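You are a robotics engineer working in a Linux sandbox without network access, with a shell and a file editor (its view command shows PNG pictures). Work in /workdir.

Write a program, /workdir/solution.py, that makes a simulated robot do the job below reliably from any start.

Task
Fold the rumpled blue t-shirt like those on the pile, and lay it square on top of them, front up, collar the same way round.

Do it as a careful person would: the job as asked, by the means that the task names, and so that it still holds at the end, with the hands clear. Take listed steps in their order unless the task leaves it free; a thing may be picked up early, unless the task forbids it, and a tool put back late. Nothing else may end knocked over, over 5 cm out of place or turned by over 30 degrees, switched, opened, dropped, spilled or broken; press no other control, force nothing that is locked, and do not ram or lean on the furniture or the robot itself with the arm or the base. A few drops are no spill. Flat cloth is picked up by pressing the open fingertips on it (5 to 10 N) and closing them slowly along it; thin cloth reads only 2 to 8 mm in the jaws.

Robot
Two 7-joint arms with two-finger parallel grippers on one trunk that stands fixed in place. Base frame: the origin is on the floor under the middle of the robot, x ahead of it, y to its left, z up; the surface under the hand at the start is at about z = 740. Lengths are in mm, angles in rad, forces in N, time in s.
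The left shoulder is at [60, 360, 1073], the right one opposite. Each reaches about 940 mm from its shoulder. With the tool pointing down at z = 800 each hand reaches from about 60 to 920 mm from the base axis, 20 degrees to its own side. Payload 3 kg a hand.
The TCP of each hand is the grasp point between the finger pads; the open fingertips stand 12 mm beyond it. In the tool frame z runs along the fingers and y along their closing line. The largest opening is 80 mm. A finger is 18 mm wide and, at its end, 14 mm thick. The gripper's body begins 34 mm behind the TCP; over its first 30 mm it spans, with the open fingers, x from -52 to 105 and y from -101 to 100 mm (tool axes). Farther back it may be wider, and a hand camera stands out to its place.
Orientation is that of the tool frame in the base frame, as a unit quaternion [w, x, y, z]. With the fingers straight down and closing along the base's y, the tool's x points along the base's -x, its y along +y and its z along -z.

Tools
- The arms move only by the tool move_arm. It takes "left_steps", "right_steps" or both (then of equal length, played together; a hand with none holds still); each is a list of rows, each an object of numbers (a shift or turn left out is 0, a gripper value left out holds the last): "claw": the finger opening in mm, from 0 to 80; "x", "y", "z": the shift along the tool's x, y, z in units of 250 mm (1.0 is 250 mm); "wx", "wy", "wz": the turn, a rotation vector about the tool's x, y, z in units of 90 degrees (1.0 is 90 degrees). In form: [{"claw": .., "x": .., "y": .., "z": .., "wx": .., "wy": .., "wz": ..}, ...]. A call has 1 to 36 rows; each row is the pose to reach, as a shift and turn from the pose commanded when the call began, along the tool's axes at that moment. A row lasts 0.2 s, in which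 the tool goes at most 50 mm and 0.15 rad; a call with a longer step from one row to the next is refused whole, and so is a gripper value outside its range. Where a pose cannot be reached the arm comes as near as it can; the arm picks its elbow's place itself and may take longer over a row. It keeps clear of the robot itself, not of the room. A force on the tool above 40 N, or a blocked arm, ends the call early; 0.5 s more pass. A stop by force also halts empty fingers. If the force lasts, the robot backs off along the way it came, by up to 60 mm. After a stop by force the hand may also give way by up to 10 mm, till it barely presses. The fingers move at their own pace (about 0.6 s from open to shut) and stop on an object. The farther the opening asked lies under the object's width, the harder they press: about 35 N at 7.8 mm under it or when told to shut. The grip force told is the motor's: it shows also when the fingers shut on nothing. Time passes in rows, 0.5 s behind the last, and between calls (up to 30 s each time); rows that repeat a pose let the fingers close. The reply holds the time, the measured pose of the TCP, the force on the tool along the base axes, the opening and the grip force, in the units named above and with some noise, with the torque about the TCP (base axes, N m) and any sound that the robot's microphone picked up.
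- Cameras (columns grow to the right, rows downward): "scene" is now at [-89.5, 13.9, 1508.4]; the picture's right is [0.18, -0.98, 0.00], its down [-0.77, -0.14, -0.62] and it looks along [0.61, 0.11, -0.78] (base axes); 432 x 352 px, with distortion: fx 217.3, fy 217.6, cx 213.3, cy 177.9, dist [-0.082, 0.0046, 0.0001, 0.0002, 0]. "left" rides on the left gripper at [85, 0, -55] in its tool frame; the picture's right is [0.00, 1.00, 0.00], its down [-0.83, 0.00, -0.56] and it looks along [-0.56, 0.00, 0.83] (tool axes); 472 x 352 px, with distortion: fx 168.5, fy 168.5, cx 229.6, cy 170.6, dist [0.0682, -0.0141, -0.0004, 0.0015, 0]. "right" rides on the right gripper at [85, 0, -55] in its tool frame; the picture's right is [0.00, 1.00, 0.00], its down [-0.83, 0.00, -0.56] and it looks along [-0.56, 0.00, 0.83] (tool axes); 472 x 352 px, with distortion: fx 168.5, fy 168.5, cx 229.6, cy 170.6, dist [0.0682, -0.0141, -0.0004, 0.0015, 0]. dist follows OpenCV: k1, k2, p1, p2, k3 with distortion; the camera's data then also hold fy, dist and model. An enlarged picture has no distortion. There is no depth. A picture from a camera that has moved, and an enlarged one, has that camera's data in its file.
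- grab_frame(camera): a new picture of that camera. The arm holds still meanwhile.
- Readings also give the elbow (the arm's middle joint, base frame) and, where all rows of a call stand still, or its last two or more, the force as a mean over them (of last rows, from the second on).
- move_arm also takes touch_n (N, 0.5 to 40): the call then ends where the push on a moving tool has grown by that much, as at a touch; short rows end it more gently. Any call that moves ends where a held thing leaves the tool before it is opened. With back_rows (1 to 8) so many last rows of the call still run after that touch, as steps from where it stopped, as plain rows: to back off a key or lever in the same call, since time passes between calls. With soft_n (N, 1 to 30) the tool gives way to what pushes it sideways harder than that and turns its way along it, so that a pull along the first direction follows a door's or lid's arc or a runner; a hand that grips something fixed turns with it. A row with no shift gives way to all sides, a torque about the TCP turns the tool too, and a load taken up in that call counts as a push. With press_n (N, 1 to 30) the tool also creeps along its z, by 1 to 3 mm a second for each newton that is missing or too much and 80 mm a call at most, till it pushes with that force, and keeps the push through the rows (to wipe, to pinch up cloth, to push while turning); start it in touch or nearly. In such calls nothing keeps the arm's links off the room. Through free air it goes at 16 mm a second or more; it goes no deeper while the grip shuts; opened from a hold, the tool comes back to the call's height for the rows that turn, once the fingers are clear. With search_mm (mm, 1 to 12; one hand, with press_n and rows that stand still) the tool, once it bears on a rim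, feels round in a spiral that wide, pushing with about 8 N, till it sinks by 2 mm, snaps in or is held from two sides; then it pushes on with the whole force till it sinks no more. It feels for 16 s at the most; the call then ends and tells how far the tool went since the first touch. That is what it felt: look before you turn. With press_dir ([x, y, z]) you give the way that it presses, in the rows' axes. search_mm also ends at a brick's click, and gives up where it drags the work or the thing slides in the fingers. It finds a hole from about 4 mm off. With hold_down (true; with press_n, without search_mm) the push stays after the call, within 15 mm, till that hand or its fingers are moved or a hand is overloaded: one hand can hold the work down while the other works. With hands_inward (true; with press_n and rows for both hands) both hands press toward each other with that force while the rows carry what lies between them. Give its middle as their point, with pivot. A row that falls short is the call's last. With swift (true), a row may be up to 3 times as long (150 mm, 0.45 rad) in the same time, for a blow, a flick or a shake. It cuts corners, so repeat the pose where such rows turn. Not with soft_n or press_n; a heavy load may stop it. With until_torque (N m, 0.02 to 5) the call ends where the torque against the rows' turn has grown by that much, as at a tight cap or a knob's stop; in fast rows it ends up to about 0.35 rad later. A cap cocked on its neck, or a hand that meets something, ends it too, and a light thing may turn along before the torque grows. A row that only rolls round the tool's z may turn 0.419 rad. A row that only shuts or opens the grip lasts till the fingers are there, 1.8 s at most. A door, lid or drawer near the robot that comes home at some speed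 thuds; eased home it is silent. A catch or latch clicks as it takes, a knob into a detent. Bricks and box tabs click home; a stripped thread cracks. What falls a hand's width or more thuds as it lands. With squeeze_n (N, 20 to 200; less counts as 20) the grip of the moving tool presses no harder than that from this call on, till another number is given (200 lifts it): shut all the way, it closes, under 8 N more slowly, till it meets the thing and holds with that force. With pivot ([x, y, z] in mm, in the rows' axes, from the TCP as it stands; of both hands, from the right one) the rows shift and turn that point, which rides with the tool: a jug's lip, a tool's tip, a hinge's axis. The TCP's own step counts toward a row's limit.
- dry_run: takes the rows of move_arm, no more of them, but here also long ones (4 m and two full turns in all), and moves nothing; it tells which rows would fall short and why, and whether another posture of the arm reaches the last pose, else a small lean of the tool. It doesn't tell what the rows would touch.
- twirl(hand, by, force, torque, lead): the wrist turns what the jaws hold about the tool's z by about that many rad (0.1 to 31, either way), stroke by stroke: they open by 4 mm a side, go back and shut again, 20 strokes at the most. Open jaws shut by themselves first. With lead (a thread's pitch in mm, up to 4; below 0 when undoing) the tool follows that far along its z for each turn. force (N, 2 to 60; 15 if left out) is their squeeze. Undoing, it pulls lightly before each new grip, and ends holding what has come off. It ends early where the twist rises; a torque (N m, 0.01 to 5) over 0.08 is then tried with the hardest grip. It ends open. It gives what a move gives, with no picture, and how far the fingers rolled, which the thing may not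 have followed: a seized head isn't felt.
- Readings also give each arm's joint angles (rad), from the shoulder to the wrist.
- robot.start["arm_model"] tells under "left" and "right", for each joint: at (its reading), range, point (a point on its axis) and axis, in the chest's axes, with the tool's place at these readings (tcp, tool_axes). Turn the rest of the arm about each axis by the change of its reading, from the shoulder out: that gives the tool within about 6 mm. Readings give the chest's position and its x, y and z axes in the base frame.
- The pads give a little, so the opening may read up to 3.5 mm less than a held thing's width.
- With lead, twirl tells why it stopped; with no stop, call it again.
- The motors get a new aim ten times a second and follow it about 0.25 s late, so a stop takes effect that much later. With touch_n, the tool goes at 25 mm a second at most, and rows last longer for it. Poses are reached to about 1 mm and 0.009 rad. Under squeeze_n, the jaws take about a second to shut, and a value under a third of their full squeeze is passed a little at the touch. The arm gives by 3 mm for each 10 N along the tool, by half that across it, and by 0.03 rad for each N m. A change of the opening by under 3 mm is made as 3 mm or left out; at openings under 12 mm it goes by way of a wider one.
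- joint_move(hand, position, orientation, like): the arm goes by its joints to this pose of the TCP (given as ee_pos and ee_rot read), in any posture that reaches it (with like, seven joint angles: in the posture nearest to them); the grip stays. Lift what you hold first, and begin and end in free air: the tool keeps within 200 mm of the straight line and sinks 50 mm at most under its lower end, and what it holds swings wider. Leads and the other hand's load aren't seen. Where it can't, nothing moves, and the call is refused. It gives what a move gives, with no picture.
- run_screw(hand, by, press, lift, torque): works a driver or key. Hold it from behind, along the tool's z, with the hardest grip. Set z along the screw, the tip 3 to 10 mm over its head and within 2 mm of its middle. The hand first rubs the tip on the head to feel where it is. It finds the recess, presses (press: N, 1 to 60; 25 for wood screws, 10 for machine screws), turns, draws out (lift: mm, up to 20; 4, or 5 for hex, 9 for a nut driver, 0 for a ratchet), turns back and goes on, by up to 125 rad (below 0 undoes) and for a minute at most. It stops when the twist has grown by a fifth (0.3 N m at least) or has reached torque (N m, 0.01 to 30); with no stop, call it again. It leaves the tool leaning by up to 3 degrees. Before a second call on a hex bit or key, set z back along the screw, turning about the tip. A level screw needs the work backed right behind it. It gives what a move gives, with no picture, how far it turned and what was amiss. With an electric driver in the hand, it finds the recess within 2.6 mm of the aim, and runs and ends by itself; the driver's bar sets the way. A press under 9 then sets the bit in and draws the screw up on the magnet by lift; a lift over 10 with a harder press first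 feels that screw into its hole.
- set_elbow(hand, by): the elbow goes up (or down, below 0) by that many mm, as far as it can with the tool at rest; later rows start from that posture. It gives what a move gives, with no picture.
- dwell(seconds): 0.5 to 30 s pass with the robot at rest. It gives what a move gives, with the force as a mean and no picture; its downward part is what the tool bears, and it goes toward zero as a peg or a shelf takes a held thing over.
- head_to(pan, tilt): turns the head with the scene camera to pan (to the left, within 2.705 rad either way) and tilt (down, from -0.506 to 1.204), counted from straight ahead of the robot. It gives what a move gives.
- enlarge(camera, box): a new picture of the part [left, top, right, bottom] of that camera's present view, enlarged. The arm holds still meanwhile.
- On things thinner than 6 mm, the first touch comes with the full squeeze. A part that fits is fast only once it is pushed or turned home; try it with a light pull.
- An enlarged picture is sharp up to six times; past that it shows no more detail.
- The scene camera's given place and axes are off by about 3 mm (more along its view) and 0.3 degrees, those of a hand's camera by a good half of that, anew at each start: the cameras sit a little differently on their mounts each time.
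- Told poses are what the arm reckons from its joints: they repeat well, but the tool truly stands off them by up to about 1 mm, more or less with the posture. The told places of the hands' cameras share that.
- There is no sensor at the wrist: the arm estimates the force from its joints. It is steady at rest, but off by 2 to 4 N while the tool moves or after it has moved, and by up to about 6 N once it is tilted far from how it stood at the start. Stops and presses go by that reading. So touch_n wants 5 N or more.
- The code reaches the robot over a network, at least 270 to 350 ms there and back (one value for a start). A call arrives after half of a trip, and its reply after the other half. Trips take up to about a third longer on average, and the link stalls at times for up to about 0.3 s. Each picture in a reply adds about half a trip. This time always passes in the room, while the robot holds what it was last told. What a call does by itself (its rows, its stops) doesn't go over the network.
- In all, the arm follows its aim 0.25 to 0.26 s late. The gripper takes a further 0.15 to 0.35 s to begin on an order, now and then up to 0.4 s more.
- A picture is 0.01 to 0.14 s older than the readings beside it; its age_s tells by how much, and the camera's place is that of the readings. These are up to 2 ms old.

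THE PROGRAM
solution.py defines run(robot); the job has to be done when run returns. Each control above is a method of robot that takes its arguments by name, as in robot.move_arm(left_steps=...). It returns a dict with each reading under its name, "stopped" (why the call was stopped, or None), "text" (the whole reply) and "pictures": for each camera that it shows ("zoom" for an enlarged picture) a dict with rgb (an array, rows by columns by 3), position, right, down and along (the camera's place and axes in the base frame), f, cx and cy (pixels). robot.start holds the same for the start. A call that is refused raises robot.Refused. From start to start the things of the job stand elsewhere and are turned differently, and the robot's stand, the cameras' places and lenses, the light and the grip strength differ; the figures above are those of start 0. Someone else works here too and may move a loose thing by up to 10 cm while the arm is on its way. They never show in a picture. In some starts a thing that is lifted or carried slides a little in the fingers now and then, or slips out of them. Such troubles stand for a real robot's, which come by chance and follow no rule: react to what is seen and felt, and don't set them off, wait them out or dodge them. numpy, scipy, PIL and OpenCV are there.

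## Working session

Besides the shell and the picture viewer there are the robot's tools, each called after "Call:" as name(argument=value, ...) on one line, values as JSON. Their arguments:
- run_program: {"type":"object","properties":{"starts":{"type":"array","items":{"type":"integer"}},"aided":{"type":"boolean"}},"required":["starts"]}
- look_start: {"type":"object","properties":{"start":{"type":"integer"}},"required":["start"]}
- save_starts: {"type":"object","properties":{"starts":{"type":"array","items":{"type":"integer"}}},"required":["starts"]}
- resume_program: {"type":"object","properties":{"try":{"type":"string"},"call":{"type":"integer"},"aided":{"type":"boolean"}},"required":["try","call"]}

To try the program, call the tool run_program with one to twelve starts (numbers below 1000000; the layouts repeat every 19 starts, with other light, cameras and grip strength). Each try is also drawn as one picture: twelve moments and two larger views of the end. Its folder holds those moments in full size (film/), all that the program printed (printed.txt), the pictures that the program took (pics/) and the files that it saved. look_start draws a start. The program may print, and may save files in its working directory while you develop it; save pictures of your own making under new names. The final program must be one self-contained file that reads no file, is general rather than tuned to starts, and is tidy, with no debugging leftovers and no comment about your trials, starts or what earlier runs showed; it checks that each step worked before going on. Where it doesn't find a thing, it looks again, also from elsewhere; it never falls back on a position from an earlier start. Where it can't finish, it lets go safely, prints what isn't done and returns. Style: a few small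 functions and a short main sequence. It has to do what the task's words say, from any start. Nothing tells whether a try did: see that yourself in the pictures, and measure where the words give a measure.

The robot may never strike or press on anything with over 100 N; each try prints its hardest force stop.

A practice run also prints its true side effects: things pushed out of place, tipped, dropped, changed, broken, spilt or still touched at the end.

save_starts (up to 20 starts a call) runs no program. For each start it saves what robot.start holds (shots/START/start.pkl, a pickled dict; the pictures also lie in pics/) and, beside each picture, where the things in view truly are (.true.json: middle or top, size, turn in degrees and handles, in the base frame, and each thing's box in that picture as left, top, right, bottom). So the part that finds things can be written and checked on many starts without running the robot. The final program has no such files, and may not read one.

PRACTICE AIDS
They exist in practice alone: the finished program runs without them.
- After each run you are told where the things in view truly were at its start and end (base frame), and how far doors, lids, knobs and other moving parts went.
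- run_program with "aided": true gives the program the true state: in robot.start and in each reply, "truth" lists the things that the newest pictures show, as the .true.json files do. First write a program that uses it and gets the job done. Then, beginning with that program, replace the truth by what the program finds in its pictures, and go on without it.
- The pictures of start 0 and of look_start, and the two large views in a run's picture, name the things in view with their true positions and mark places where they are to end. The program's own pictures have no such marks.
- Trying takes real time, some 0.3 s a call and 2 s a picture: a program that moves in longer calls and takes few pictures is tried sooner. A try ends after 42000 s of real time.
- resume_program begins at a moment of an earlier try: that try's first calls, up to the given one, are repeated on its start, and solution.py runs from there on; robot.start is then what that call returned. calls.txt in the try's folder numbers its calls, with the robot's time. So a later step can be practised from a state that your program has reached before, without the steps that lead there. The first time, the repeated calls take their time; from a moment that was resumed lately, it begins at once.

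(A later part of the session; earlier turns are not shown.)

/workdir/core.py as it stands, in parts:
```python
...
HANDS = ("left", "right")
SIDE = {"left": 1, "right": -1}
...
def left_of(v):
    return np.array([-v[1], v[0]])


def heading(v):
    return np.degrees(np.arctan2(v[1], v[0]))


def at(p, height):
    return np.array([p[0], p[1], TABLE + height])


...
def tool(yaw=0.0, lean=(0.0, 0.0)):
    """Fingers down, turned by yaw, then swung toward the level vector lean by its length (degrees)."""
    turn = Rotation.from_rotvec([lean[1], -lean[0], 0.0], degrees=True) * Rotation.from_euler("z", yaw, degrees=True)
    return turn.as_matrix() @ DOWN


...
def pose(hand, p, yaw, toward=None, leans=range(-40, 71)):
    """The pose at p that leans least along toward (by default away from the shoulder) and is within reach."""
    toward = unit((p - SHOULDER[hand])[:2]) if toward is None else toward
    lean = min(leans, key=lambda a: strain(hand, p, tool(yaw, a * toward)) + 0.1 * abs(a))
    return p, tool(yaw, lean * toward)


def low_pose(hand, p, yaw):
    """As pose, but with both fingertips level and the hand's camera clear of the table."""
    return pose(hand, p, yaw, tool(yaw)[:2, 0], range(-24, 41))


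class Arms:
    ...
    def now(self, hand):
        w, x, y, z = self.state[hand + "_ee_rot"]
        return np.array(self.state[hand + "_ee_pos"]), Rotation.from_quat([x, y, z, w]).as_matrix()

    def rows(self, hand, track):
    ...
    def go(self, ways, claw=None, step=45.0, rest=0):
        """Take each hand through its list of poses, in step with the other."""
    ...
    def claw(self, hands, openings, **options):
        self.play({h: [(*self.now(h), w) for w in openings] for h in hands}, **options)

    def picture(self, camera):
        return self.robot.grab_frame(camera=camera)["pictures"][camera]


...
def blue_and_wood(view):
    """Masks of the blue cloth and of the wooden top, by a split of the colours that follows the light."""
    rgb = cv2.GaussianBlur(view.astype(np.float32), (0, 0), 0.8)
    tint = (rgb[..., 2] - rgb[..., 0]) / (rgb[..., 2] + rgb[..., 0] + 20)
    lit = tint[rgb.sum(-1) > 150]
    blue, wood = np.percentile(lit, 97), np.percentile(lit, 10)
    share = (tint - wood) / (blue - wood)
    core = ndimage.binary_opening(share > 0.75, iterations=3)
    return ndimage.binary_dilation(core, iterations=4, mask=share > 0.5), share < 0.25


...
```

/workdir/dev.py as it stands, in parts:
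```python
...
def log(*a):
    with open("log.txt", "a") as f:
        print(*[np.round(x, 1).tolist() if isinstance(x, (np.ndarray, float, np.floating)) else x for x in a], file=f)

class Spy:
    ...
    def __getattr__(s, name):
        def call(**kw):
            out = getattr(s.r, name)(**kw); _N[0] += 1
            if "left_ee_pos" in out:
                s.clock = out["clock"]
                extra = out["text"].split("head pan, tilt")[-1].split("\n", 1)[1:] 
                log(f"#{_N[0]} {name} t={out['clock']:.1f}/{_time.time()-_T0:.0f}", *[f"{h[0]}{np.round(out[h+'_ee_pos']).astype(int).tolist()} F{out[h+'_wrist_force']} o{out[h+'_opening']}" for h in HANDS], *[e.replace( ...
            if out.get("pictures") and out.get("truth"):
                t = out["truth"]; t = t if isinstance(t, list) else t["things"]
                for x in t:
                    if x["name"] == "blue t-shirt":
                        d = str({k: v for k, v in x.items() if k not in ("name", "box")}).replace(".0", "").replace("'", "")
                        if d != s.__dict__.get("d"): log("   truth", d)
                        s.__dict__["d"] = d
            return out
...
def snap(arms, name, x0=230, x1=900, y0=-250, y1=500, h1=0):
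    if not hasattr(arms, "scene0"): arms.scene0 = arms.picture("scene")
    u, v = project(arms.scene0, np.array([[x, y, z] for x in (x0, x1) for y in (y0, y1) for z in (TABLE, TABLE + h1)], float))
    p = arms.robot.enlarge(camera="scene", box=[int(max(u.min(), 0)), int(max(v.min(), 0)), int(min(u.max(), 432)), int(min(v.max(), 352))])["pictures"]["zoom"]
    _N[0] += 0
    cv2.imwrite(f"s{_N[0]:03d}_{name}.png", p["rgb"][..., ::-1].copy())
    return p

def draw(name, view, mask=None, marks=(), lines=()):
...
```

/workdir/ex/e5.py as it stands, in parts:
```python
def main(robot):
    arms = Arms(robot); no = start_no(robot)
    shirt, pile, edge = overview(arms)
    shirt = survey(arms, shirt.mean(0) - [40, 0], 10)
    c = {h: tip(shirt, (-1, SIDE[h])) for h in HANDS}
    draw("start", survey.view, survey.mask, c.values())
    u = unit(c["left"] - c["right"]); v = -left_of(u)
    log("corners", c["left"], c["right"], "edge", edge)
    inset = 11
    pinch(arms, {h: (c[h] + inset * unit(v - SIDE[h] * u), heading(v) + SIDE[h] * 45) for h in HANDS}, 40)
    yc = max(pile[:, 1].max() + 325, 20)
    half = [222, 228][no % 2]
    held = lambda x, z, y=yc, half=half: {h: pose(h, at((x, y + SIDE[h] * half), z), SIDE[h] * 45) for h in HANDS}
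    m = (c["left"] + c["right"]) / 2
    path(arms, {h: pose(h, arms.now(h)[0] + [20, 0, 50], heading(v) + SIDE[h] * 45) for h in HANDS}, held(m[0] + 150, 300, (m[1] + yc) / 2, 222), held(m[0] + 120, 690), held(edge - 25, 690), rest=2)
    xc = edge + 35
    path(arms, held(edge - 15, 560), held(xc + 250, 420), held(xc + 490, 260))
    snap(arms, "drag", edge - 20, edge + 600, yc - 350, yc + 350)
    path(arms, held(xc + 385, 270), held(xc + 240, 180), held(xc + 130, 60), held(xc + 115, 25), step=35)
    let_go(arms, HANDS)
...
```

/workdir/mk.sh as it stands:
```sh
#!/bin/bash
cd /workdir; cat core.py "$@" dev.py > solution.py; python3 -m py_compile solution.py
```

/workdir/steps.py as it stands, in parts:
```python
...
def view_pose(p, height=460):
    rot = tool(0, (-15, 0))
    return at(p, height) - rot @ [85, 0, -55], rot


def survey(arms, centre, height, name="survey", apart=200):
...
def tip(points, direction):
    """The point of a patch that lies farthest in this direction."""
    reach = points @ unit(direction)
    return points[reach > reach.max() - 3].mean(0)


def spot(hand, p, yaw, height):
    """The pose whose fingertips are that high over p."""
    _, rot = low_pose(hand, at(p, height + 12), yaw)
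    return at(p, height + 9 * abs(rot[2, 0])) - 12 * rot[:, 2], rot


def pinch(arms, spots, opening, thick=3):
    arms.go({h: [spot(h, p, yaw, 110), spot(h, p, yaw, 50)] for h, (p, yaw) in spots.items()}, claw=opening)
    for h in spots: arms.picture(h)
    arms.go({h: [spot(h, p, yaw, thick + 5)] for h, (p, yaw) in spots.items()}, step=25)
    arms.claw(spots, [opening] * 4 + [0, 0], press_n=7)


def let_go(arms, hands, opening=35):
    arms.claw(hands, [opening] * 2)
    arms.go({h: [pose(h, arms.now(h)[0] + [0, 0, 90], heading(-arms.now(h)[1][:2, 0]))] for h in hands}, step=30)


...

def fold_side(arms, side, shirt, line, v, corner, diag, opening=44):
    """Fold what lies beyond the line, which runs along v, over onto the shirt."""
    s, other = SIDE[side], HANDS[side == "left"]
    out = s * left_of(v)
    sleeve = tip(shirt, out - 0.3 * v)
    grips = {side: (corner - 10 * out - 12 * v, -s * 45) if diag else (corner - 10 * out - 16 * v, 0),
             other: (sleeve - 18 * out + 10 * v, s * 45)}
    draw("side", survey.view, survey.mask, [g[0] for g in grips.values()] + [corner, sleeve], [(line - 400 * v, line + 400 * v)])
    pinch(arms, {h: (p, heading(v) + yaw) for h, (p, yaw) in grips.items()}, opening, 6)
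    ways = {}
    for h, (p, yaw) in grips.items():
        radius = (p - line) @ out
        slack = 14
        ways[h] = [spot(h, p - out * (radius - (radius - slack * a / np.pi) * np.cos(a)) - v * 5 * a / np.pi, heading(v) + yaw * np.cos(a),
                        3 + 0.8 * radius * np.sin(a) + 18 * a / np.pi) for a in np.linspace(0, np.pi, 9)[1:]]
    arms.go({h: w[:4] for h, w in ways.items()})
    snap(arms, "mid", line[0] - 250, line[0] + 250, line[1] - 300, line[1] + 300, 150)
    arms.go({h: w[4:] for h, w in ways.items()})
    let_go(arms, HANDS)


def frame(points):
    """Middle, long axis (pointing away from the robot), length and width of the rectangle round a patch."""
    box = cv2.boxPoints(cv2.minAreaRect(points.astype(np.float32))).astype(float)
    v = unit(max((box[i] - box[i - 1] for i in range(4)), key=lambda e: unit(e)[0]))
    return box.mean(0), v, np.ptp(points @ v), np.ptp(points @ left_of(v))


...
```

View /workdir/tmp/sheet.png

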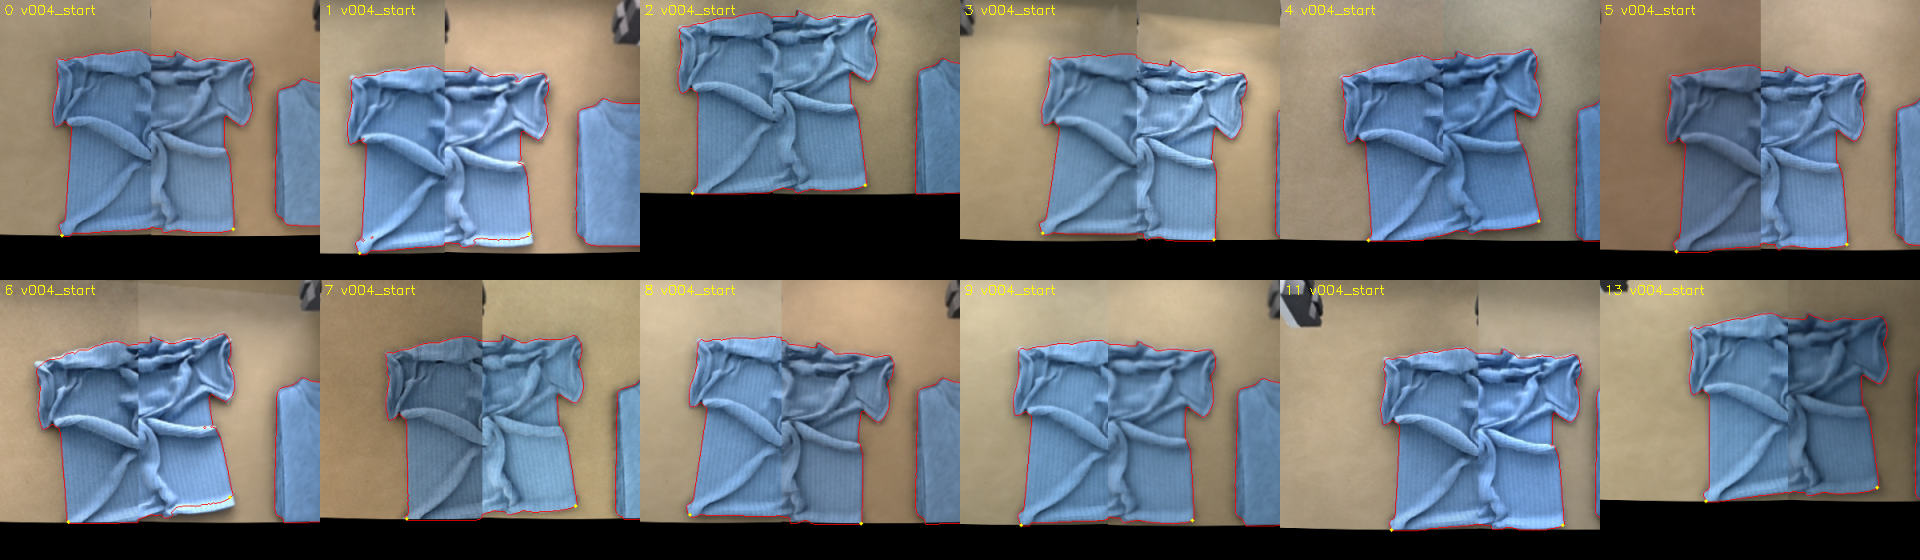

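```bash
cd /workdir && python3 - <<'E'
import re
s=open('dev.py').read()
s=s.replace("""F{out[h+'_wrist_force']} o{out[h+'_opening']}" for h in HANDS]""","""F{out[h+'_wrist_force'][2]} o{out[h+'_opening']} q{np.round(out[h+'_joint angles'],1).tolist()}".replace(", ",",") for h in HANDS]""")
open('dev.py','w').write(s)
E
python3 -c "
import pickle; s=pickle.load(open('/workdir/shots/0/start.pkl','rb')); print(list(s.keys())); print(s['text'][:1500])"
cat > ex/q1.py <<'E'

def main(robot):
    arms = Arms(robot)
    print(robot.start["text"])
    arms.claw(HANDS, [40] * 2, press_n=7)
    print(arms.state["text"])
    arms.claw(HANDS, [40] * 2, press_n=7)
    print(arms.state["text"])
E
./mk.sh steps.py ex/q1.py
```

```text
['stopped', 'text', 'clock', 'left_ee_pos', 'left_ee_rot', 'left_wrist_force', 'left_moment', 'left_opening', 'left_finger_force', 'left_joint angles', 'left_elbow', 'right_ee_pos', 'right_ee_rot', 'right_wrist_force', 'right_moment', 'right_opening', 'right_finger_force', 'right_joint angles', 'right_elbow', 'chest position', 'chest axes', 'head pan, tilt', 'pictures', 'arm_model']
clock: 0.0
left_ee_pos: [499.1, 217.4, 993.0]
left_ee_rot: [0.0, 0.0, 1.0, 0.0]
left_wrist_force: [0.0, 0.0, 0.0]
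left_moment: [0.0, 0.0, 0.0]
left_opening: 79.9
left_finger_force: 0.0
left_joint angles: [0.209, -0.15, 0.105, 2.461, 0.021, 0.831, 0.298]
left_elbow: [91.1, 345.0, 1397.8]
right_ee_pos: [502.8, -159.0, 1046.5]
right_ee_rot: [0.001, 0.0, 1.0, -0.001]
right_wrist_force: [0.0, 0.0, 0.0]
right_moment: [0.0, 0.0, 0.0]
right_opening: 79.9
right_finger_force: 0.0
right_joint angles: [0.323, -0.155, 0.101, 2.313, 0.017, 0.983, 0.414]
right_elbow: [88.1, -341.9, 1397.9]
chest position: [0.1, -0.0, 1072.9]
chest axes: [[1.0, 0.0, 0.0], [0.0, 1.0, 0.0], [0.0, 0.0, 1.0]]
head pan, tilt: [0.185, 0.895]
```

Call:
resume_program(try="008_start7", call=8)

```text
start 7: the program ran to its end; ended at 11 s after 2 calls; force stops 0; side effects: ln tee is still touched; picture: runs/009_start7/film.png
truly, at the start (base frame, mm): blue t-shirt middle [564.0, 41.0, 751.0], its own corners (two of the hem, then the upper outer ends) [[298.0, 248.0, 742.0], [342.0, -191.0, 741.0], [725.0, -204.0, 762.0], [686.0, 286.0, 741.0]], the middle of its top edge [723.0, 42.0, 742.0], 55% lying open; folded blue t-shirt middle [474.0, -434.0, 769.0], turned -89.0 degrees; folded blue t-shirt middle [491.0, -429.0, 749.0], turned -91.0 degrees
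truly, at the end (base frame, mm): blue t-shirt middle [564.0, 41.0, 751.0], its own corners (two of the hem, then the upper outer ends) [[297.0, 247.0, 741.0], [341.0, -192.0, 741.0], [725.0, -204.0, 762.0], [686.0, 286.0, 741.0]], the middle of its top edge [723.0, 42.0, 742.0], 55% lying open; folded blue t-shirt middle [491.0, -429.0, 749.0], turned -91.0 degrees; folded blue t-shirt middle [474.0, -434.0, 769.0], turned -89.0 degrees

left_elbow: [203.9, 309.0, 1361.0]
right_ee_pos: [342.1, -181.3, 760.0]
right_ee_rot: [-0.002, 0.347, 0.938, 0.001]
right_wrist_force: [-1.3, -1.7, 0.1]
right_moment: [0.3, 0.02, 0.04]
right_opening: 40.0
right_finger_force: 0.1
right_joint angles: [0.482, 0.293, 0.002, 2.857, -0.298, -0.007, 1.491]
right_elbow: [211.0, -281.0, 1352.0]
left joints allow a turn about the tool's z of: [5.411, -1.745]
right joints allow a turn about the tool's z of: [1.745, -5.934]
chest position: [-0.3, 0.0, 1073.0]
chest axes: [[1.0, 0.0, 0.0003], [0.0, 1.0, 0.0], [-0.0003, 0.0, 1.0]]
head pan, tilt: [0.096, 0.918]
clock: 10.0
left_ee_pos: [313.9, 227.8, 759.7]
left_ee_rot: [-0.19, -0.409, 0.889, -0.087]
left_wrist_force: [-0.5, -0.6, 1.6]
left_mean force: [0.11, -0.75, 1.65]
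left_moment: [0.08, -0.14, 0.09]
left_opening: 40.0
left_finger_force: 0.1
left_joint angles: [0.243, 0.248, 0.19, 2.819, 1.08, 0.408, 0.225]
left_elbow: [208.0, 308.0, 1359.0]
right_ee_pos: [342.2, -181.8, 756.0]
right_ee_rot: [-0.002, 0.347, 0.938, 0.0]
right_wrist_force: [-1.8, 0.6, 0.5]
right_mean force: [-0.53, -0.53, -0.03]
right_moment: [-0.04, -0.18, 0.06]
right_opening: 40.0
right_finger_force: 0.1
right_joint angles: [0.496, 0.309, -0.012, 2.854, -0.298, -0.021, 1.492]
right_elbow: [213.9, -278.0, 1348.9]
left joints allow a turn about the tool's z of: [5.411, -1.92]
right joints allow a turn about the tool's z of: [1.745, -5.934]
chest position: [0.1, 0.0, 1073.0]
chest axes: [[1.0, 0.0, 0.0], [0.0, 1.0, 0.0], [0.0, 0.0, 1.0]]
head pan, tilt: [0.096, 0.918]
clock: 11.2
left_ee_pos: [312.8, 226.6, 757.8]
left_ee_rot: [-0.19, -0.409, 0.889, -0.087]
left_wrist_force: [0.2, -0.3, 3.0]
left_mean force: [-0.07, -0.44, 2.5]
left_moment: [0.18, -0.06, 0.01]
left_opening: 40.0
left_finger_force: 0.1
left_joint angles: [0.243, 0.257, 0.194, 2.817, 1.093, 0.403, 0.216]
left_elbow: [210.2, 307.2, 1358.0]
right_ee_pos: [342.1, -181.5, 754.7]
right_ee_rot: [-0.001, 0.347, 0.938, 0.003]
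right_wrist_force: [-1.5, -3.4, 7.1]
right_mean force: [-1.64, -2.5, 5.65]
right_moment: [0.39, -0.06, 0.1]
right_opening: 39.8
right_finger_force: 0.1
right_joint angles: [0.499, 0.318, -0.016, 2.854, -0.298, -0.035, 1.491]
right_elbow: [215.8, -275.9, 1347.1]
left joints allow a turn about the tool's z of: [5.411, -1.92]
right joints allow a turn about the tool's z of: [1.745, -5.934]
chest position: [-0.0, 0.0, 1073.0]
chest axes: [[1.0, 0.0, 0.0001], [0.0, 1.0, 0.0], [-0.0001, 0.0, 1.0]]
head pan, tilt: [0.096, 0.918]
```

```bash
cd /workdir && cat > ex/q1.py <<'E'

def main(robot):
    arms = Arms(robot)
    keep = lambda: print([l for l in arms.state["text"].split("\n") if not l.startswith(("right", "chest", "head"))])
    keep()
    arms.claw(HANDS, [40] * 4 + [0, 0], press_n=7); keep()
    arms.claw(HANDS, [0] * 3); keep()
    arms.go({h: [(arms.now(h)[0] + [0, 0, 20], arms.now(h)[1])] for h in HANDS}); keep()
E
./mk.sh steps.py ex/q1.py
```

```text
(no output)
```

Call:
resume_program(try="008_start7", call=8)

```text
start 7: the program ran to its end; ended at 18 s after 3 calls; force stops 1, the hardest at 46 N; side effects: ln tee is still touched; picture: runs/010_start7/film.png
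truly, at the start (base frame, mm): blue t-shirt middle [564.0, 41.0, 751.0], its own corners (two of the hem, then the upper outer ends) [[298.0, 248.0, 742.0], [342.0, -191.0, 741.0], [725.0, -204.0, 762.0], [686.0, 286.0, 741.0]], the middle of its top edge [723.0, 42.0, 742.0], 55% lying open; folded blue t-shirt middle [474.0, -434.0, 769.0], turned -89.0 degrees; folded blue t-shirt middle [491.0, -429.0, 749.0], turned -91.0 degrees
truly, at the end (base frame, mm): blue t-shirt middle [560.0, 40.0, 751.0], its own corners (two of the hem, then the upper outer ends) [[304.0, 238.0, 755.0], [345.0, -185.0, 763.0], [725.0, -204.0, 762.0], [686.0, 286.0, 741.0]], the middle of its top edge [723.0, 42.0, 742.0], 58% lying open; folded blue t-shirt middle [491.0, -429.0, 749.0], turned -91.0 degrees; folded blue t-shirt middle [474.0, -434.0, 769.0], turned -89.0 degrees
['clock: 8.8', 'left_ee_pos: [314.5, 228.7, 762.8]', 'left_ee_rot: [-0.19, -0.409, 0.888, -0.088]', 'left_wrist_force: [-0.3, -0.5, 1.3]', 'left_moment: [0.11, -0.03, 0.07]', 'left_opening: 40.0', 'left_finger_force: 0.0', 'left_joint angles: [0.241, 0.236, 0.183, 2.824, 1.063, 0.417, 0.237]', 'left_elbow: [203.9, 309.0, 1361.0]', "left joints allow a turn about the tool's z of: [5.411, -1.745]"]
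['clock: 15.6', 'left_ee_pos: [312.4, 226.8, 757.9]', 'left_ee_rot: [-0.186, -0.408, 0.889, -0.087]', 'left_wrist_force: [1.5, -2.0, 2.5]', 'left_mean force: [0.28, -0.05, 6.68]', 'left_moment: [0.27, 0.12, -0.23]', 'left_opening: 3.8', 'left_finger_force: 8.0', 'left_joint angles: [0.243, 0.255, 0.199, 2.82, 1.103, 0.393, 0.211]', 'left_elbow: [209.1, 306.0, 1358.0]', "left joints allow a turn about the tool's z of: [5.411, -1.92]"]
['clock: 16.5', 'left_ee_pos: [312.1, 227.0, 756.7]', 'left_ee_rot: [-0.186, -0.409, 0.889, -0.087]', 'left_wrist_force: [-0.1, 1.3, 7.4]', 'left_mean force: [-2.35, 0.21, 20.55]', 'left_moment: [-0.03, 0.09, -0.06]', 'left_opening: 3.6', 'left_finger_force: 7.8', 'left_joint angles: [0.243, 0.26, 0.201, 2.817, 1.105, 0.391, 0.208]', 'left_elbow: [211.0, 306.1, 1358.1]', "left joints allow a turn about the tool's z of: [5.411, -1.92]", 'stops so far: 1, the hardest at 46 N', 'stopped in row 1 (left hand): the force on the tool passed its limit at 46 N (the readings are from after the stop); the commanded pose is now the measured one']
['clock: 17.5', 'left_ee_pos: [311.9, 226.5, 776.0]', 'left_ee_rot: [-0.187, -0.409, 0.889, -0.086]', 'left_wrist_force: [2.1, -1.6, -1.6]', 'left_moment: [0.0, 0.33, -0.17]', 'left_opening: 3.8', 'left_finger_force: 8.1', 'left_joint angles: [0.255, 0.171, 0.183, 2.855, 1.026, 0.433, 0.295]', 'left_elbow: [185.8, 312.1, 1371.1]', "left joints allow a turn about the tool's z of: [4.014, -1.745]", 'stops so far: 1, the hardest at 46 N']
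```

```bash
cd /workdir && cat > ex/q2.py <<'E'

def lspot(p, yaw, height, lean):
    rot = tool(yaw, lean * tool(yaw)[:2, 0])
    return at(p, height + 9 * abs(rot[2, 0])) - 12 * rot[:, 2], rot

def main(robot):
    arms = Arms(robot)
    arms.go({h: [view_pose(np.array([450, 90 + SIDE[h] * 200]))] for h in HANDS}, rest=1)
    first = True
    for edge, yc in ((250, 90), (350, 90), (250, 20), (250, 145), (350, 20)):
      for side in HANDS:
        s, other = SIDE[side], HANDS[side == "left"]
        res = []
        for fy, ny, nl in [(fy, ny, nl) for fy in (0, 45) for ny in (0, 25, 45) for nl in (0, -20)]:
            line = yc + s * 143
            F = lambda a: np.array([edge + 385, line + s * 92 * np.cos(a)]); N = lambda a: np.array([edge + 150, line + s * 140 * np.cos(a)])
            far = [spot(side, F(0), -s * fy, 120)] * 2 + [spot(side, F(a), -s * fy * np.cos(a), 5 + 75 * np.sin(a)) for a in np.linspace(0, np.pi, 7)]
            near = [lspot([edge + 100, -s * 100 + yc], s * ny, 150, nl), lspot(N(0), s * ny, 120, nl)] + [lspot(N(a), s * ny * np.cos(a), 5 + 110 * np.sin(a), nl) for a in np.linspace(0, np.pi, 7)]
            out = robot.r.dry_run(**{side + "_steps": arms.rows(side, [(*p, 40) for p in far]), other + "_steps": arms.rows(other, [(*p, 40) for p in near])})
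            if first: print(out); first = False
            log(edge, yc, side, fy, ny, nl, out["text"].replace("\n", " | ")[:400])
E
./mk.sh steps.py ex/q2.py
```

```text
(no output)
```

Call:
run_program(starts=[0], aided=true)

```text
start 0: the program ran to its end; ended at 40 s after 121 calls; force stops 0; side effects: none; picture: runs/011_start0/film.png
truly, at the start (base frame, mm): blue t-shirt middle [578.0, 74.0, 751.0], its own corners (two of the hem, then the upper outer ends) [[332.0, 305.0, 742.0], [336.0, -136.0, 741.0], [716.0, -185.0, 762.0], [723.0, 306.0, 741.0]], the middle of its top edge [736.0, 60.0, 742.0], 56% lying open; folded blue t-shirt middle [524.0, -384.0, 769.0], turned -89.0 degrees; folded blue t-shirt middle [541.0, -379.0, 749.0], turned -91.0 degrees
truly, at the end (base frame, mm): blue t-shirt middle [578.0, 74.0, 751.0], its own corners (two of the hem, then the upper outer ends) [[332.0, 305.0, 742.0], [336.0, -136.0, 741.0], [716.0, -185.0, 762.0], [723.0, 306.0, 741.0]], the middle of its top edge [736.0, 60.0, 742.0], 56% lying open
{'stopped': None, 'text': 'right hand would fall short: row 3 (row 3: the arm is stretched; short by 48.0 mm and 0.0 rad; another posture of the arm reaches the last pose)', 'right hand would fall short': 'row 3 (row 3: the arm is stretched; short by 48.0 mm and 0.0 rad; another posture of the arm reaches the last pose)', 'truth': [{'name': 'blue t-shirt', 'centre': [578.0, 74.0, 751.0], 'corners': [[319.0, 296.0, 764.0], [333.0, -138.0, 754.0], [748.0, -178.0, 752.0], [751.0, 303.0, 760.0]], 'top_z': 785.0, 'own_corners': [[332.0, 305.0, 742.0], [336.0, -136.0, 741.0], [716.0, -185.0, 762.0], [723.0, 306.0, 741.0]], 'lies_open': 0.56, 'neck': [736.0, 60.0, 742.0]}], 'pictures':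 {}}
```

```bash
cd /workdir && grep -v "^#\|truth" runs/011_start0/log.txt | sed 's/hand would fall short//g; s/another posture of the arm reaches the last pose/AP/g; s/the arm is stretched/STR/g; s/short by//g' | cut -c1-210 | head -60
```

```text
250 90 left 0 0 0 right : row 3 (row 3: STR;  48.0 mm and 0.0 rad; AP)
250 90 left 0 0 -20 every row is in reach
250 90 left 0 25 0 right : row 3 (row 3: STR;  48.0 mm and 0.0 rad; AP)
250 90 left 0 25 -20 every row is in reach
250 90 left 0 45 0 left : row 7 (row 7: the arm would meet the other arm;  9.0 mm and 0.0 rad; AP) | right : row 3 (row 3: STR;  48.0 mm and 0.0 rad; AP)
250 90 left 0 45 -20 every row is in reach
250 90 left 45 0 0 left : row 7 (row 7: the arm would meet the other arm;  9.0 mm and 0.07 rad; AP) | right : row 3 (row 3: STR;  48.0 mm and 0.0 rad; AP)
250 90 left 45 0 -20 every row is in reach
250 90 left 45 25 0 right : row 3 (row 3: STR;  48.0 mm and 0.0 rad; AP)
250 90 left 45 25 -20 every row is in reach
250 90 left 45 45 0 right : row 3 (row 3: STR;  48.0 mm and 0.0 rad; AP)
250 90 left 45 45 -20 every row is in reach
250 90 right 0 0 0 left : row 2, 3, 5, 6, 7, 8 (row 2: the arm would meet the other arm;  83.0 mm and 0.0 rad; AP)
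250 90 right 0 0 -20 every row is in reach
250 90 right 0 25 0 left : row 2, 3, 5, 6, 7, 8 (row 2: the arm would meet the other arm;  83.0 mm and 0.0 rad; AP)
250 90 right 0 25 -20 every row is in reach
250 90 right 0 45 0 left : row 2, 3, 5, 6, 7, 8 (row 2: the arm would meet the other arm;  82.0 mm and 0.0 rad; AP)
250 90 right 0 45 -20 every row is in reach
250 90 right 45 0 0 left : row 2, 3, 5, 6, 7 (row 2: the arm would meet the other arm;  79.0 mm and 0.0 rad; AP)
250 90 right 45 0 -20 every row is in reach
250 90 right 45 25 0 left : row 2, 3, 5, 6, 7 (row 2: the arm would meet the other arm;  79.0 mm and 0.0 rad; AP)
250 90 right 45 25 -20 every row is in reach
250 90 right 45 45 0 left : row 2, 3, 5, 6, 7 (row 2: the arm would meet the other arm;  79.0 mm and 0.0 rad; AP)
250 90 right 45 45 -20 every row is in reach
350 90 left 0 0 0 left : row 3 (row 3: the arm would meet the other arm;  49.0 mm and 0.0 rad; AP) | right : row 2, 3, 4, 5, 6 (row 2: the arm would meet the other arm;  192.0 mm and 0.0 rad; AP)
350 90 left 0 0 -20 right : row 2, 3, 4 (row 2: STR;  14.0 mm and 0.0 rad; AP)
350 90 left 0 25 0 left : row 3 (row 3: the arm would meet the other arm;  49.0 mm and 0.0 rad; AP) | right : row 2, 3, 4, 5, 6 (row 2: the arm would meet the other arm;  192.0 mm and 0.0 rad; AP)
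350 90 left 0 25 -20 right : row 3 (row 3: STR;  10.0 mm and 0.0 rad; AP)
350 90 left 0 45 0 left : row 3 (row 3: the arm would meet the other arm;  49.0 mm and 0.0 rad; AP) | right : row 2, 3, 4, 5, 6 (row 2: the arm would meet the other arm;  192.0 mm and 0.0 rad; AP)
350 90 left 0 45 -20 every row is in reach
350 90 left 45 0 0 left : row 4, 5 (row 4: the arm would meet the other arm;  27.0 mm and 0.07 rad; AP) | right : row 2, 3, 4, 5, 6, 7, 8, 9 (row 2: the arm would meet the other arm;  203.0 mm and 0.0 rad; AP)
350 90 left 45 0 -20 right : row 2, 3, 4 (row 2: STR;  14.0 mm and 0.0 rad; AP)
350 90 left 45 25 0 left : row 4, 5, 6 (row 4: the arm would meet the other arm;  30.0 mm and 0.087 rad; AP) | right : row 2, 3, 4, 5, 6, 7, 8, 9 (row 2: the arm would meet the other arm;  203.0 mm and 0.0 rad;
350 90 left 45 25 -20 right : row 3 (row 3: STR;  10.0 mm and 0.0 rad; AP)
350 90 left 45 45 0 left : row 4, 5 (row 4: the arm would meet the other arm;  28.0 mm and 0.07 rad; AP) | right : row 2, 3, 4, 5, 6, 7, 8, 9 (row 2: the arm would meet the other arm;  203.0 mm and 0.0 rad; AP)
350 90 left 45 45 -20 every row is in reach
350 90 right 0 0 0 left : row 2, 3, 4, 5, 6, 7 (row 2: the arm would meet the other arm;  114.0 mm and 0.0 rad; AP)
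350 90 right 0 0 -20 every row is in reach
350 90 right 0 25 0 left : row 2, 3, 4, 5, 6, 7 (row 2: the arm would meet the other arm;  114.0 mm and 0.0 rad; AP)
350 90 right 0 25 -20 every row is in reach
350 90 right 0 45 0 left : row 2, 3, 4, 5, 6, 7 (row 2: the arm would meet the other arm;  114.0 mm and 0.0 rad; AP)
350 90 right 0 45 -20 every row is in reach
350 90 right 45 0 0 left : row 2, 3, 4, 5, 6, 7 (row 2: the arm would meet the other arm;  106.0 mm and 0.0 rad; AP)
350 90 right 45 0 -20 every row is in reach
350 90 right 45 25 0 left : row 2, 3, 4, 5, 6, 7 (row 2: the arm would meet the other arm;  106.0 mm and 0.0 rad; AP)
350 90 right 45 25 -20 every row is in reach
350 90 right 45 45 0 left : row 2, 3, 4, 5, 6, 7 (row 2: the arm would meet the other arm;  106.0 mm and 0.0 rad; AP)
350 90 right 45 45 -20 every row is in reach
250 20 left 0 0 0 left : row 8 (row 8: the arm would meet the other arm;  34.0 mm and 0.0 rad; AP) | right : row 6, 7 (row 6: the arm would meet the other arm;  31.0 mm and 0.0 rad; AP)
250 20 left 0 0 -20 every row is in reach
250 20 left 0 25 0 left : row 8 (row 8: the arm would meet the other arm;  34.0 mm and 0.0 rad; AP) | right : row 6, 7 (row 6: the arm would meet the other arm;  31.0 mm and 0.087 rad; AP)
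250 20 left 0 25 -20 every row is in reach
250 20 left 0 45 0 left : row 7 (row 7: the arm would meet the other arm;  25.0 mm and 0.0 rad; AP) | right : row 6, 7 (row 6: the arm would meet the other arm;  33.0 mm and 0.192 rad; AP)
250 20 left 0 45 -20 every row is in reach
250 20 left 45 0 0 every row is in reach
250 20 left 45 0 -20 every row is in reach
250 20 left 45 25 0 every row is in reach
250 20 left 45 25 -20 every row is in reach
250 20 left 45 45 0 every row is in reach
250 20 left 45 45 -20 every row is in reach
```

```bash
cd /workdir && grep -v "^#\|truth" runs/011_start0/log.txt | grep -- " -20 " | grep -v "every row" | sed 's/hand would fall short//g; s/another posture of the arm reaches the last pose/AP/g; s/the arm is stretched/STR/g; s/short by//g' | cut -c1-160
```

```text
350 90 left 0 0 -20 right : row 2, 3, 4 (row 2: STR;  14.0 mm and 0.0 rad; AP)
350 90 left 0 25 -20 right : row 3 (row 3: STR;  10.0 mm and 0.0 rad; AP)
350 90 left 45 0 -20 right : row 2, 3, 4 (row 2: STR;  14.0 mm and 0.0 rad; AP)
350 90 left 45 25 -20 right : row 3 (row 3: STR;  10.0 mm and 0.0 rad; AP)
250 145 left 0 0 -20 right : row 2, 3, 4 (row 2: STR;  25.0 mm and 0.0 rad; AP)
250 145 left 0 25 -20 right : row 3 (row 3: STR;  67.0 mm and 0.0 rad; AP)
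250 145 left 45 0 -20 right : row 2, 3, 4 (row 2: STR;  25.0 mm and 0.0 rad; AP)
250 145 left 45 25 -20 right : row 3 (row 3: STR;  67.0 mm and 0.0 rad; AP)
250 145 right 0 0 -20 left : row 1 (row 1: joint 4 at its end (1 is at the shoulder);  11.0 mm and 0.017 rad; AP)
250 145 right 0 25 -20 left : row 1 (row 1: joint 4 at its end (1 is at the shoulder);  18.0 mm and 0.052 rad; AP)
250 145 right 0 45 -20 left : row 1 (row 1: joint 4 at its end (1 is at the shoulder);  8.0 mm and 0.035 rad; AP)
250 145 right 45 0 -20 left : row 1 (row 1: joint 4 at its end (1 is at the shoulder);  11.0 mm and 0.017 rad; AP)
250 145 right 45 25 -20 left : row 1 (row 1: joint 4 at its end (1 is at the shoulder);  18.0 mm and 0.052 rad; AP)
250 145 right 45 45 -20 left : row 1 (row 1: joint 4 at its end (1 is at the shoulder);  8.0 mm and 0.035 rad; AP)
```

```bash
cd /workdir && cat t2.py | head -30; ls runs/008_start6/pics; python3 - <<'E'
import cv2,numpy as np
im=cv2.imread('/workdir/runs/008_start6/v004_start.png')[...,::-1]
# x=340..380,y=-100
for x in range(320,380,4):
    print(x, im[(1150-x)//2,(800+90)//2])
im=cv2.imread('/workdir/runs/008_start6/v020_side.png')[...,::-1]
for x in range(600,660,4):
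    print(x, im[(1150-x)//2,(800+0)//2+20])
E
```

```text
exec(open('/workdir/solution.py').read())
import json
def load_pic(path):
    p = {k:(np.array(v) if isinstance(v,list) else v) for k,v in json.load(open(path + ".json")).items()}; p["rgb"] = cv2.imread(path + ".png")[..., ::-1].copy()
    return p
if __name__=='__main__':
  import glob
  for s in (0,1,2,3,4,11):
    fs=[sorted(glob.glob(f'runs/007_start{s}/pics/*_{h}.png'))[-1][:-4] for h in HANDS]
    P=[load_pic(f) for f in fs]; c=(P[0]['position']+P[1]['position'])[:2]/2
    half=GRID[...,1]>c[1]
    mask=np.where(half,*[blue_and_wood(from_above(p,8))[0] for p in P])
    shirt=min(patches(mask), key=lambda p: np.linalg.norm(p - c, axis=1).min())
    ends,v=far_edge(shirt); print(s,{h:e.round() for h,e in ends.items()},round(heading(v),1),collar(shirt,v).round())
000_left.json
000_left.png
000_right.json
000_right.png
000_scene.json
000_scene.png
001_scene.json
001_scene.png
003_left.json
003_left.png
004_right.json
004_right.png
007_left.json
007_left.png
008_right.json
008_right.png
017_scene.json
017_scene.png
018_zoom.json
018_zoom.png
024_left.json
024_left.png
026_right.json
026_right.png
320 [75 69 66]
324 [ 85 104 130]
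328 [171 214 244]
332 [183 230 250]
336 [189 237 253]
340 [189 236 252]
344 [188 235 254]
348 [177 224 252]
352 [162 207 252]
356 [148 193 249]
360 [140 182 239]
364 [137 179 233]
368 [134 176 229]
372 [138 181 235]
376 [140 182 237]
600 [104 125 149]
604 [113 131 154]
608 [255   0   0]
612 [255   0   0]
616 [149 156 166]
620 [160 161 162]
624 [165 161 154]
628 [171 161 147]
632 [177 161 141]
636 [182 163 139]
640 [185 165 139]
644 [189 167 140]
648 [190 169 142]
652 [191 170 143]
656 [193 172 145]
```

```bash
cd /workdir && python3 - <<'E'
s=open('core.py').read()
s=s.replace("core = ndimage.binary_opening(share > 0.75, iterations=3)","core = ndimage.binary_opening(share > np.where(rgb[..., 2] > 240, 0.5, 0.75), iterations=3)")
s=s.replace('''def low_pose(hand, p, yaw):
    """As pose, but with both fingertips level and the hand's camera clear of the table."""
    return pose(hand, p, yaw, tool(yaw)[:2, 0], range(-24, 41))''','''def low_pose(hand, p, yaw, most=40):
    """As pose, but with both fingertips level and the hand's camera clear of the table."""
    return pose(hand, p, yaw, tool(yaw)[:2, 0], range(-24, most + 1))''')
open('core.py','w').write(s)
s=open('steps.py').read()
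s=s.replace('''def spot(hand, p, yaw, height):
    """The pose whose fingertips are that high over p."""
    _, rot = low_pose(hand, at(p, height + 12), yaw)''','''def spot(hand, p, yaw, height, most=40):
    """The pose whose fingertips are that high over p."""
    _, rot = low_pose(hand, at(p, height + 12), yaw, most)''')
s=s.replace('''    arms.go({h: [spot(h, p, yaw, 110), spot(h, p, yaw, 50)] for h, (p, yaw) in spots.items()}, claw=opening)
    for h in spots: arms.picture(h)
    arms.go({h: [spot(h, p, yaw, thick + 5)] for h, (p, yaw) in spots.items()}, step=25)''','''    arms.go({h: [spot(h, p, yaw, 110, *m), spot(h, p, yaw, 50, *m)] for h, (p, yaw, *m) in spots.items()}, claw=opening)
    arms.go({h: [spot(h, p, yaw, thick + 5, *m)] for h, (p, yaw, *m) in spots.items()}, step=25)''')
s=s.replace('''    arms.go({h: [pose(h, arms.now(h)[0] + [0, 0, 90], heading(-arms.now(h)[1][:2, 0]))] for h in hands}, step=30)''','''    arms.go({h: [(arms.now(h)[0] - 60 * arms.now(h)[1][:, 2], arms.now(h)[1])] for h in hands}, step=30)''')
a=s.index("def fold_side"); b=s.index("def frame")
s=s[:a]+'''def fold_side(arms, side, shirt, line, v, corner, diag, opening=44):
    """Fold what lies beyond the line, which runs along v, over onto the shirt."""
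    s, other = SIDE[side], HANDS[side == "left"]
    out = s * left_of(v)
    sleeve = tip(shirt, out - 0.3 * v)
    grips = {side: (corner - 10 * out - 12 * v, -s * 45, 40) if diag else (corner - 10 * out - 16 * v, 0, 40),
             other: (sleeve - 14 * out + 10 * v, s * 45, -20)}
    draw("side", survey.view, survey.mask, [g[0] for g in grips.values()] + [corner, sleeve], [(line - 400 * v, line + 400 * v)])
    back = spot(other, np.array([grips[other][0][0], line[1] - s * 200]), heading(v) + s * 45, 200, -20)
    arms.go({side: [spot(side, grips[side][0], heading(v) + grips[side][1], 150)], other: [back]})
    pinch(arms, {h: (p, heading(v) + yaw, m) for h, (p, yaw, m) in grips.items()}, opening, 6)
    ways = {}
    for h, (p, yaw, m) in grips.items():
        radius = (p - line) @ out
        slack = 14
        ways[h] = [spot(h, p - out * (radius - (radius - slack * a / np.pi) * np.cos(a)) - v * 5 * a / np.pi, heading(v) + yaw * np.cos(a),
                        3 + 0.8 * radius * np.sin(a) + 18 * a / np.pi, m) for a in np.linspace(0, np.pi, 9)[1:]]
    arms.go({h: w[:4] for h, w in ways.items()})
    snap(arms, "mid", line[0] - 250, line[0] + 250, line[1] - 300, line[1] + 300, 150)
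    arms.go({h: w[4:] for h, w in ways.items()})
    let_go(arms, HANDS)
    arms.go({side: [pose(side, arms.now(side)[0] + [0, s * 80, 120], 0)], other: [pose(other, arms.now(other)[0] + [0, -s * 130, 120], 0)]})


'''+s[b:]
open('steps.py','w').write(s)
s=open('ex/e5.py').read()
s=s.replace("shirt = survey(arms, shirt.mean(0) - [40, 0], 10)","shirt = survey(arms, np.array([shirt[:, 0].min() + 150, shirt[:, 1].mean()]), 10)")
s=s.replace("+ 325, 20)","+ 335, 50)")
s=s.replace("half = [222, 228][no % 2]","half = 225")
open('ex/e6.py','w').write(s)
E
./mk.sh steps.py ex/e6.py
```

```text
(no output)
```

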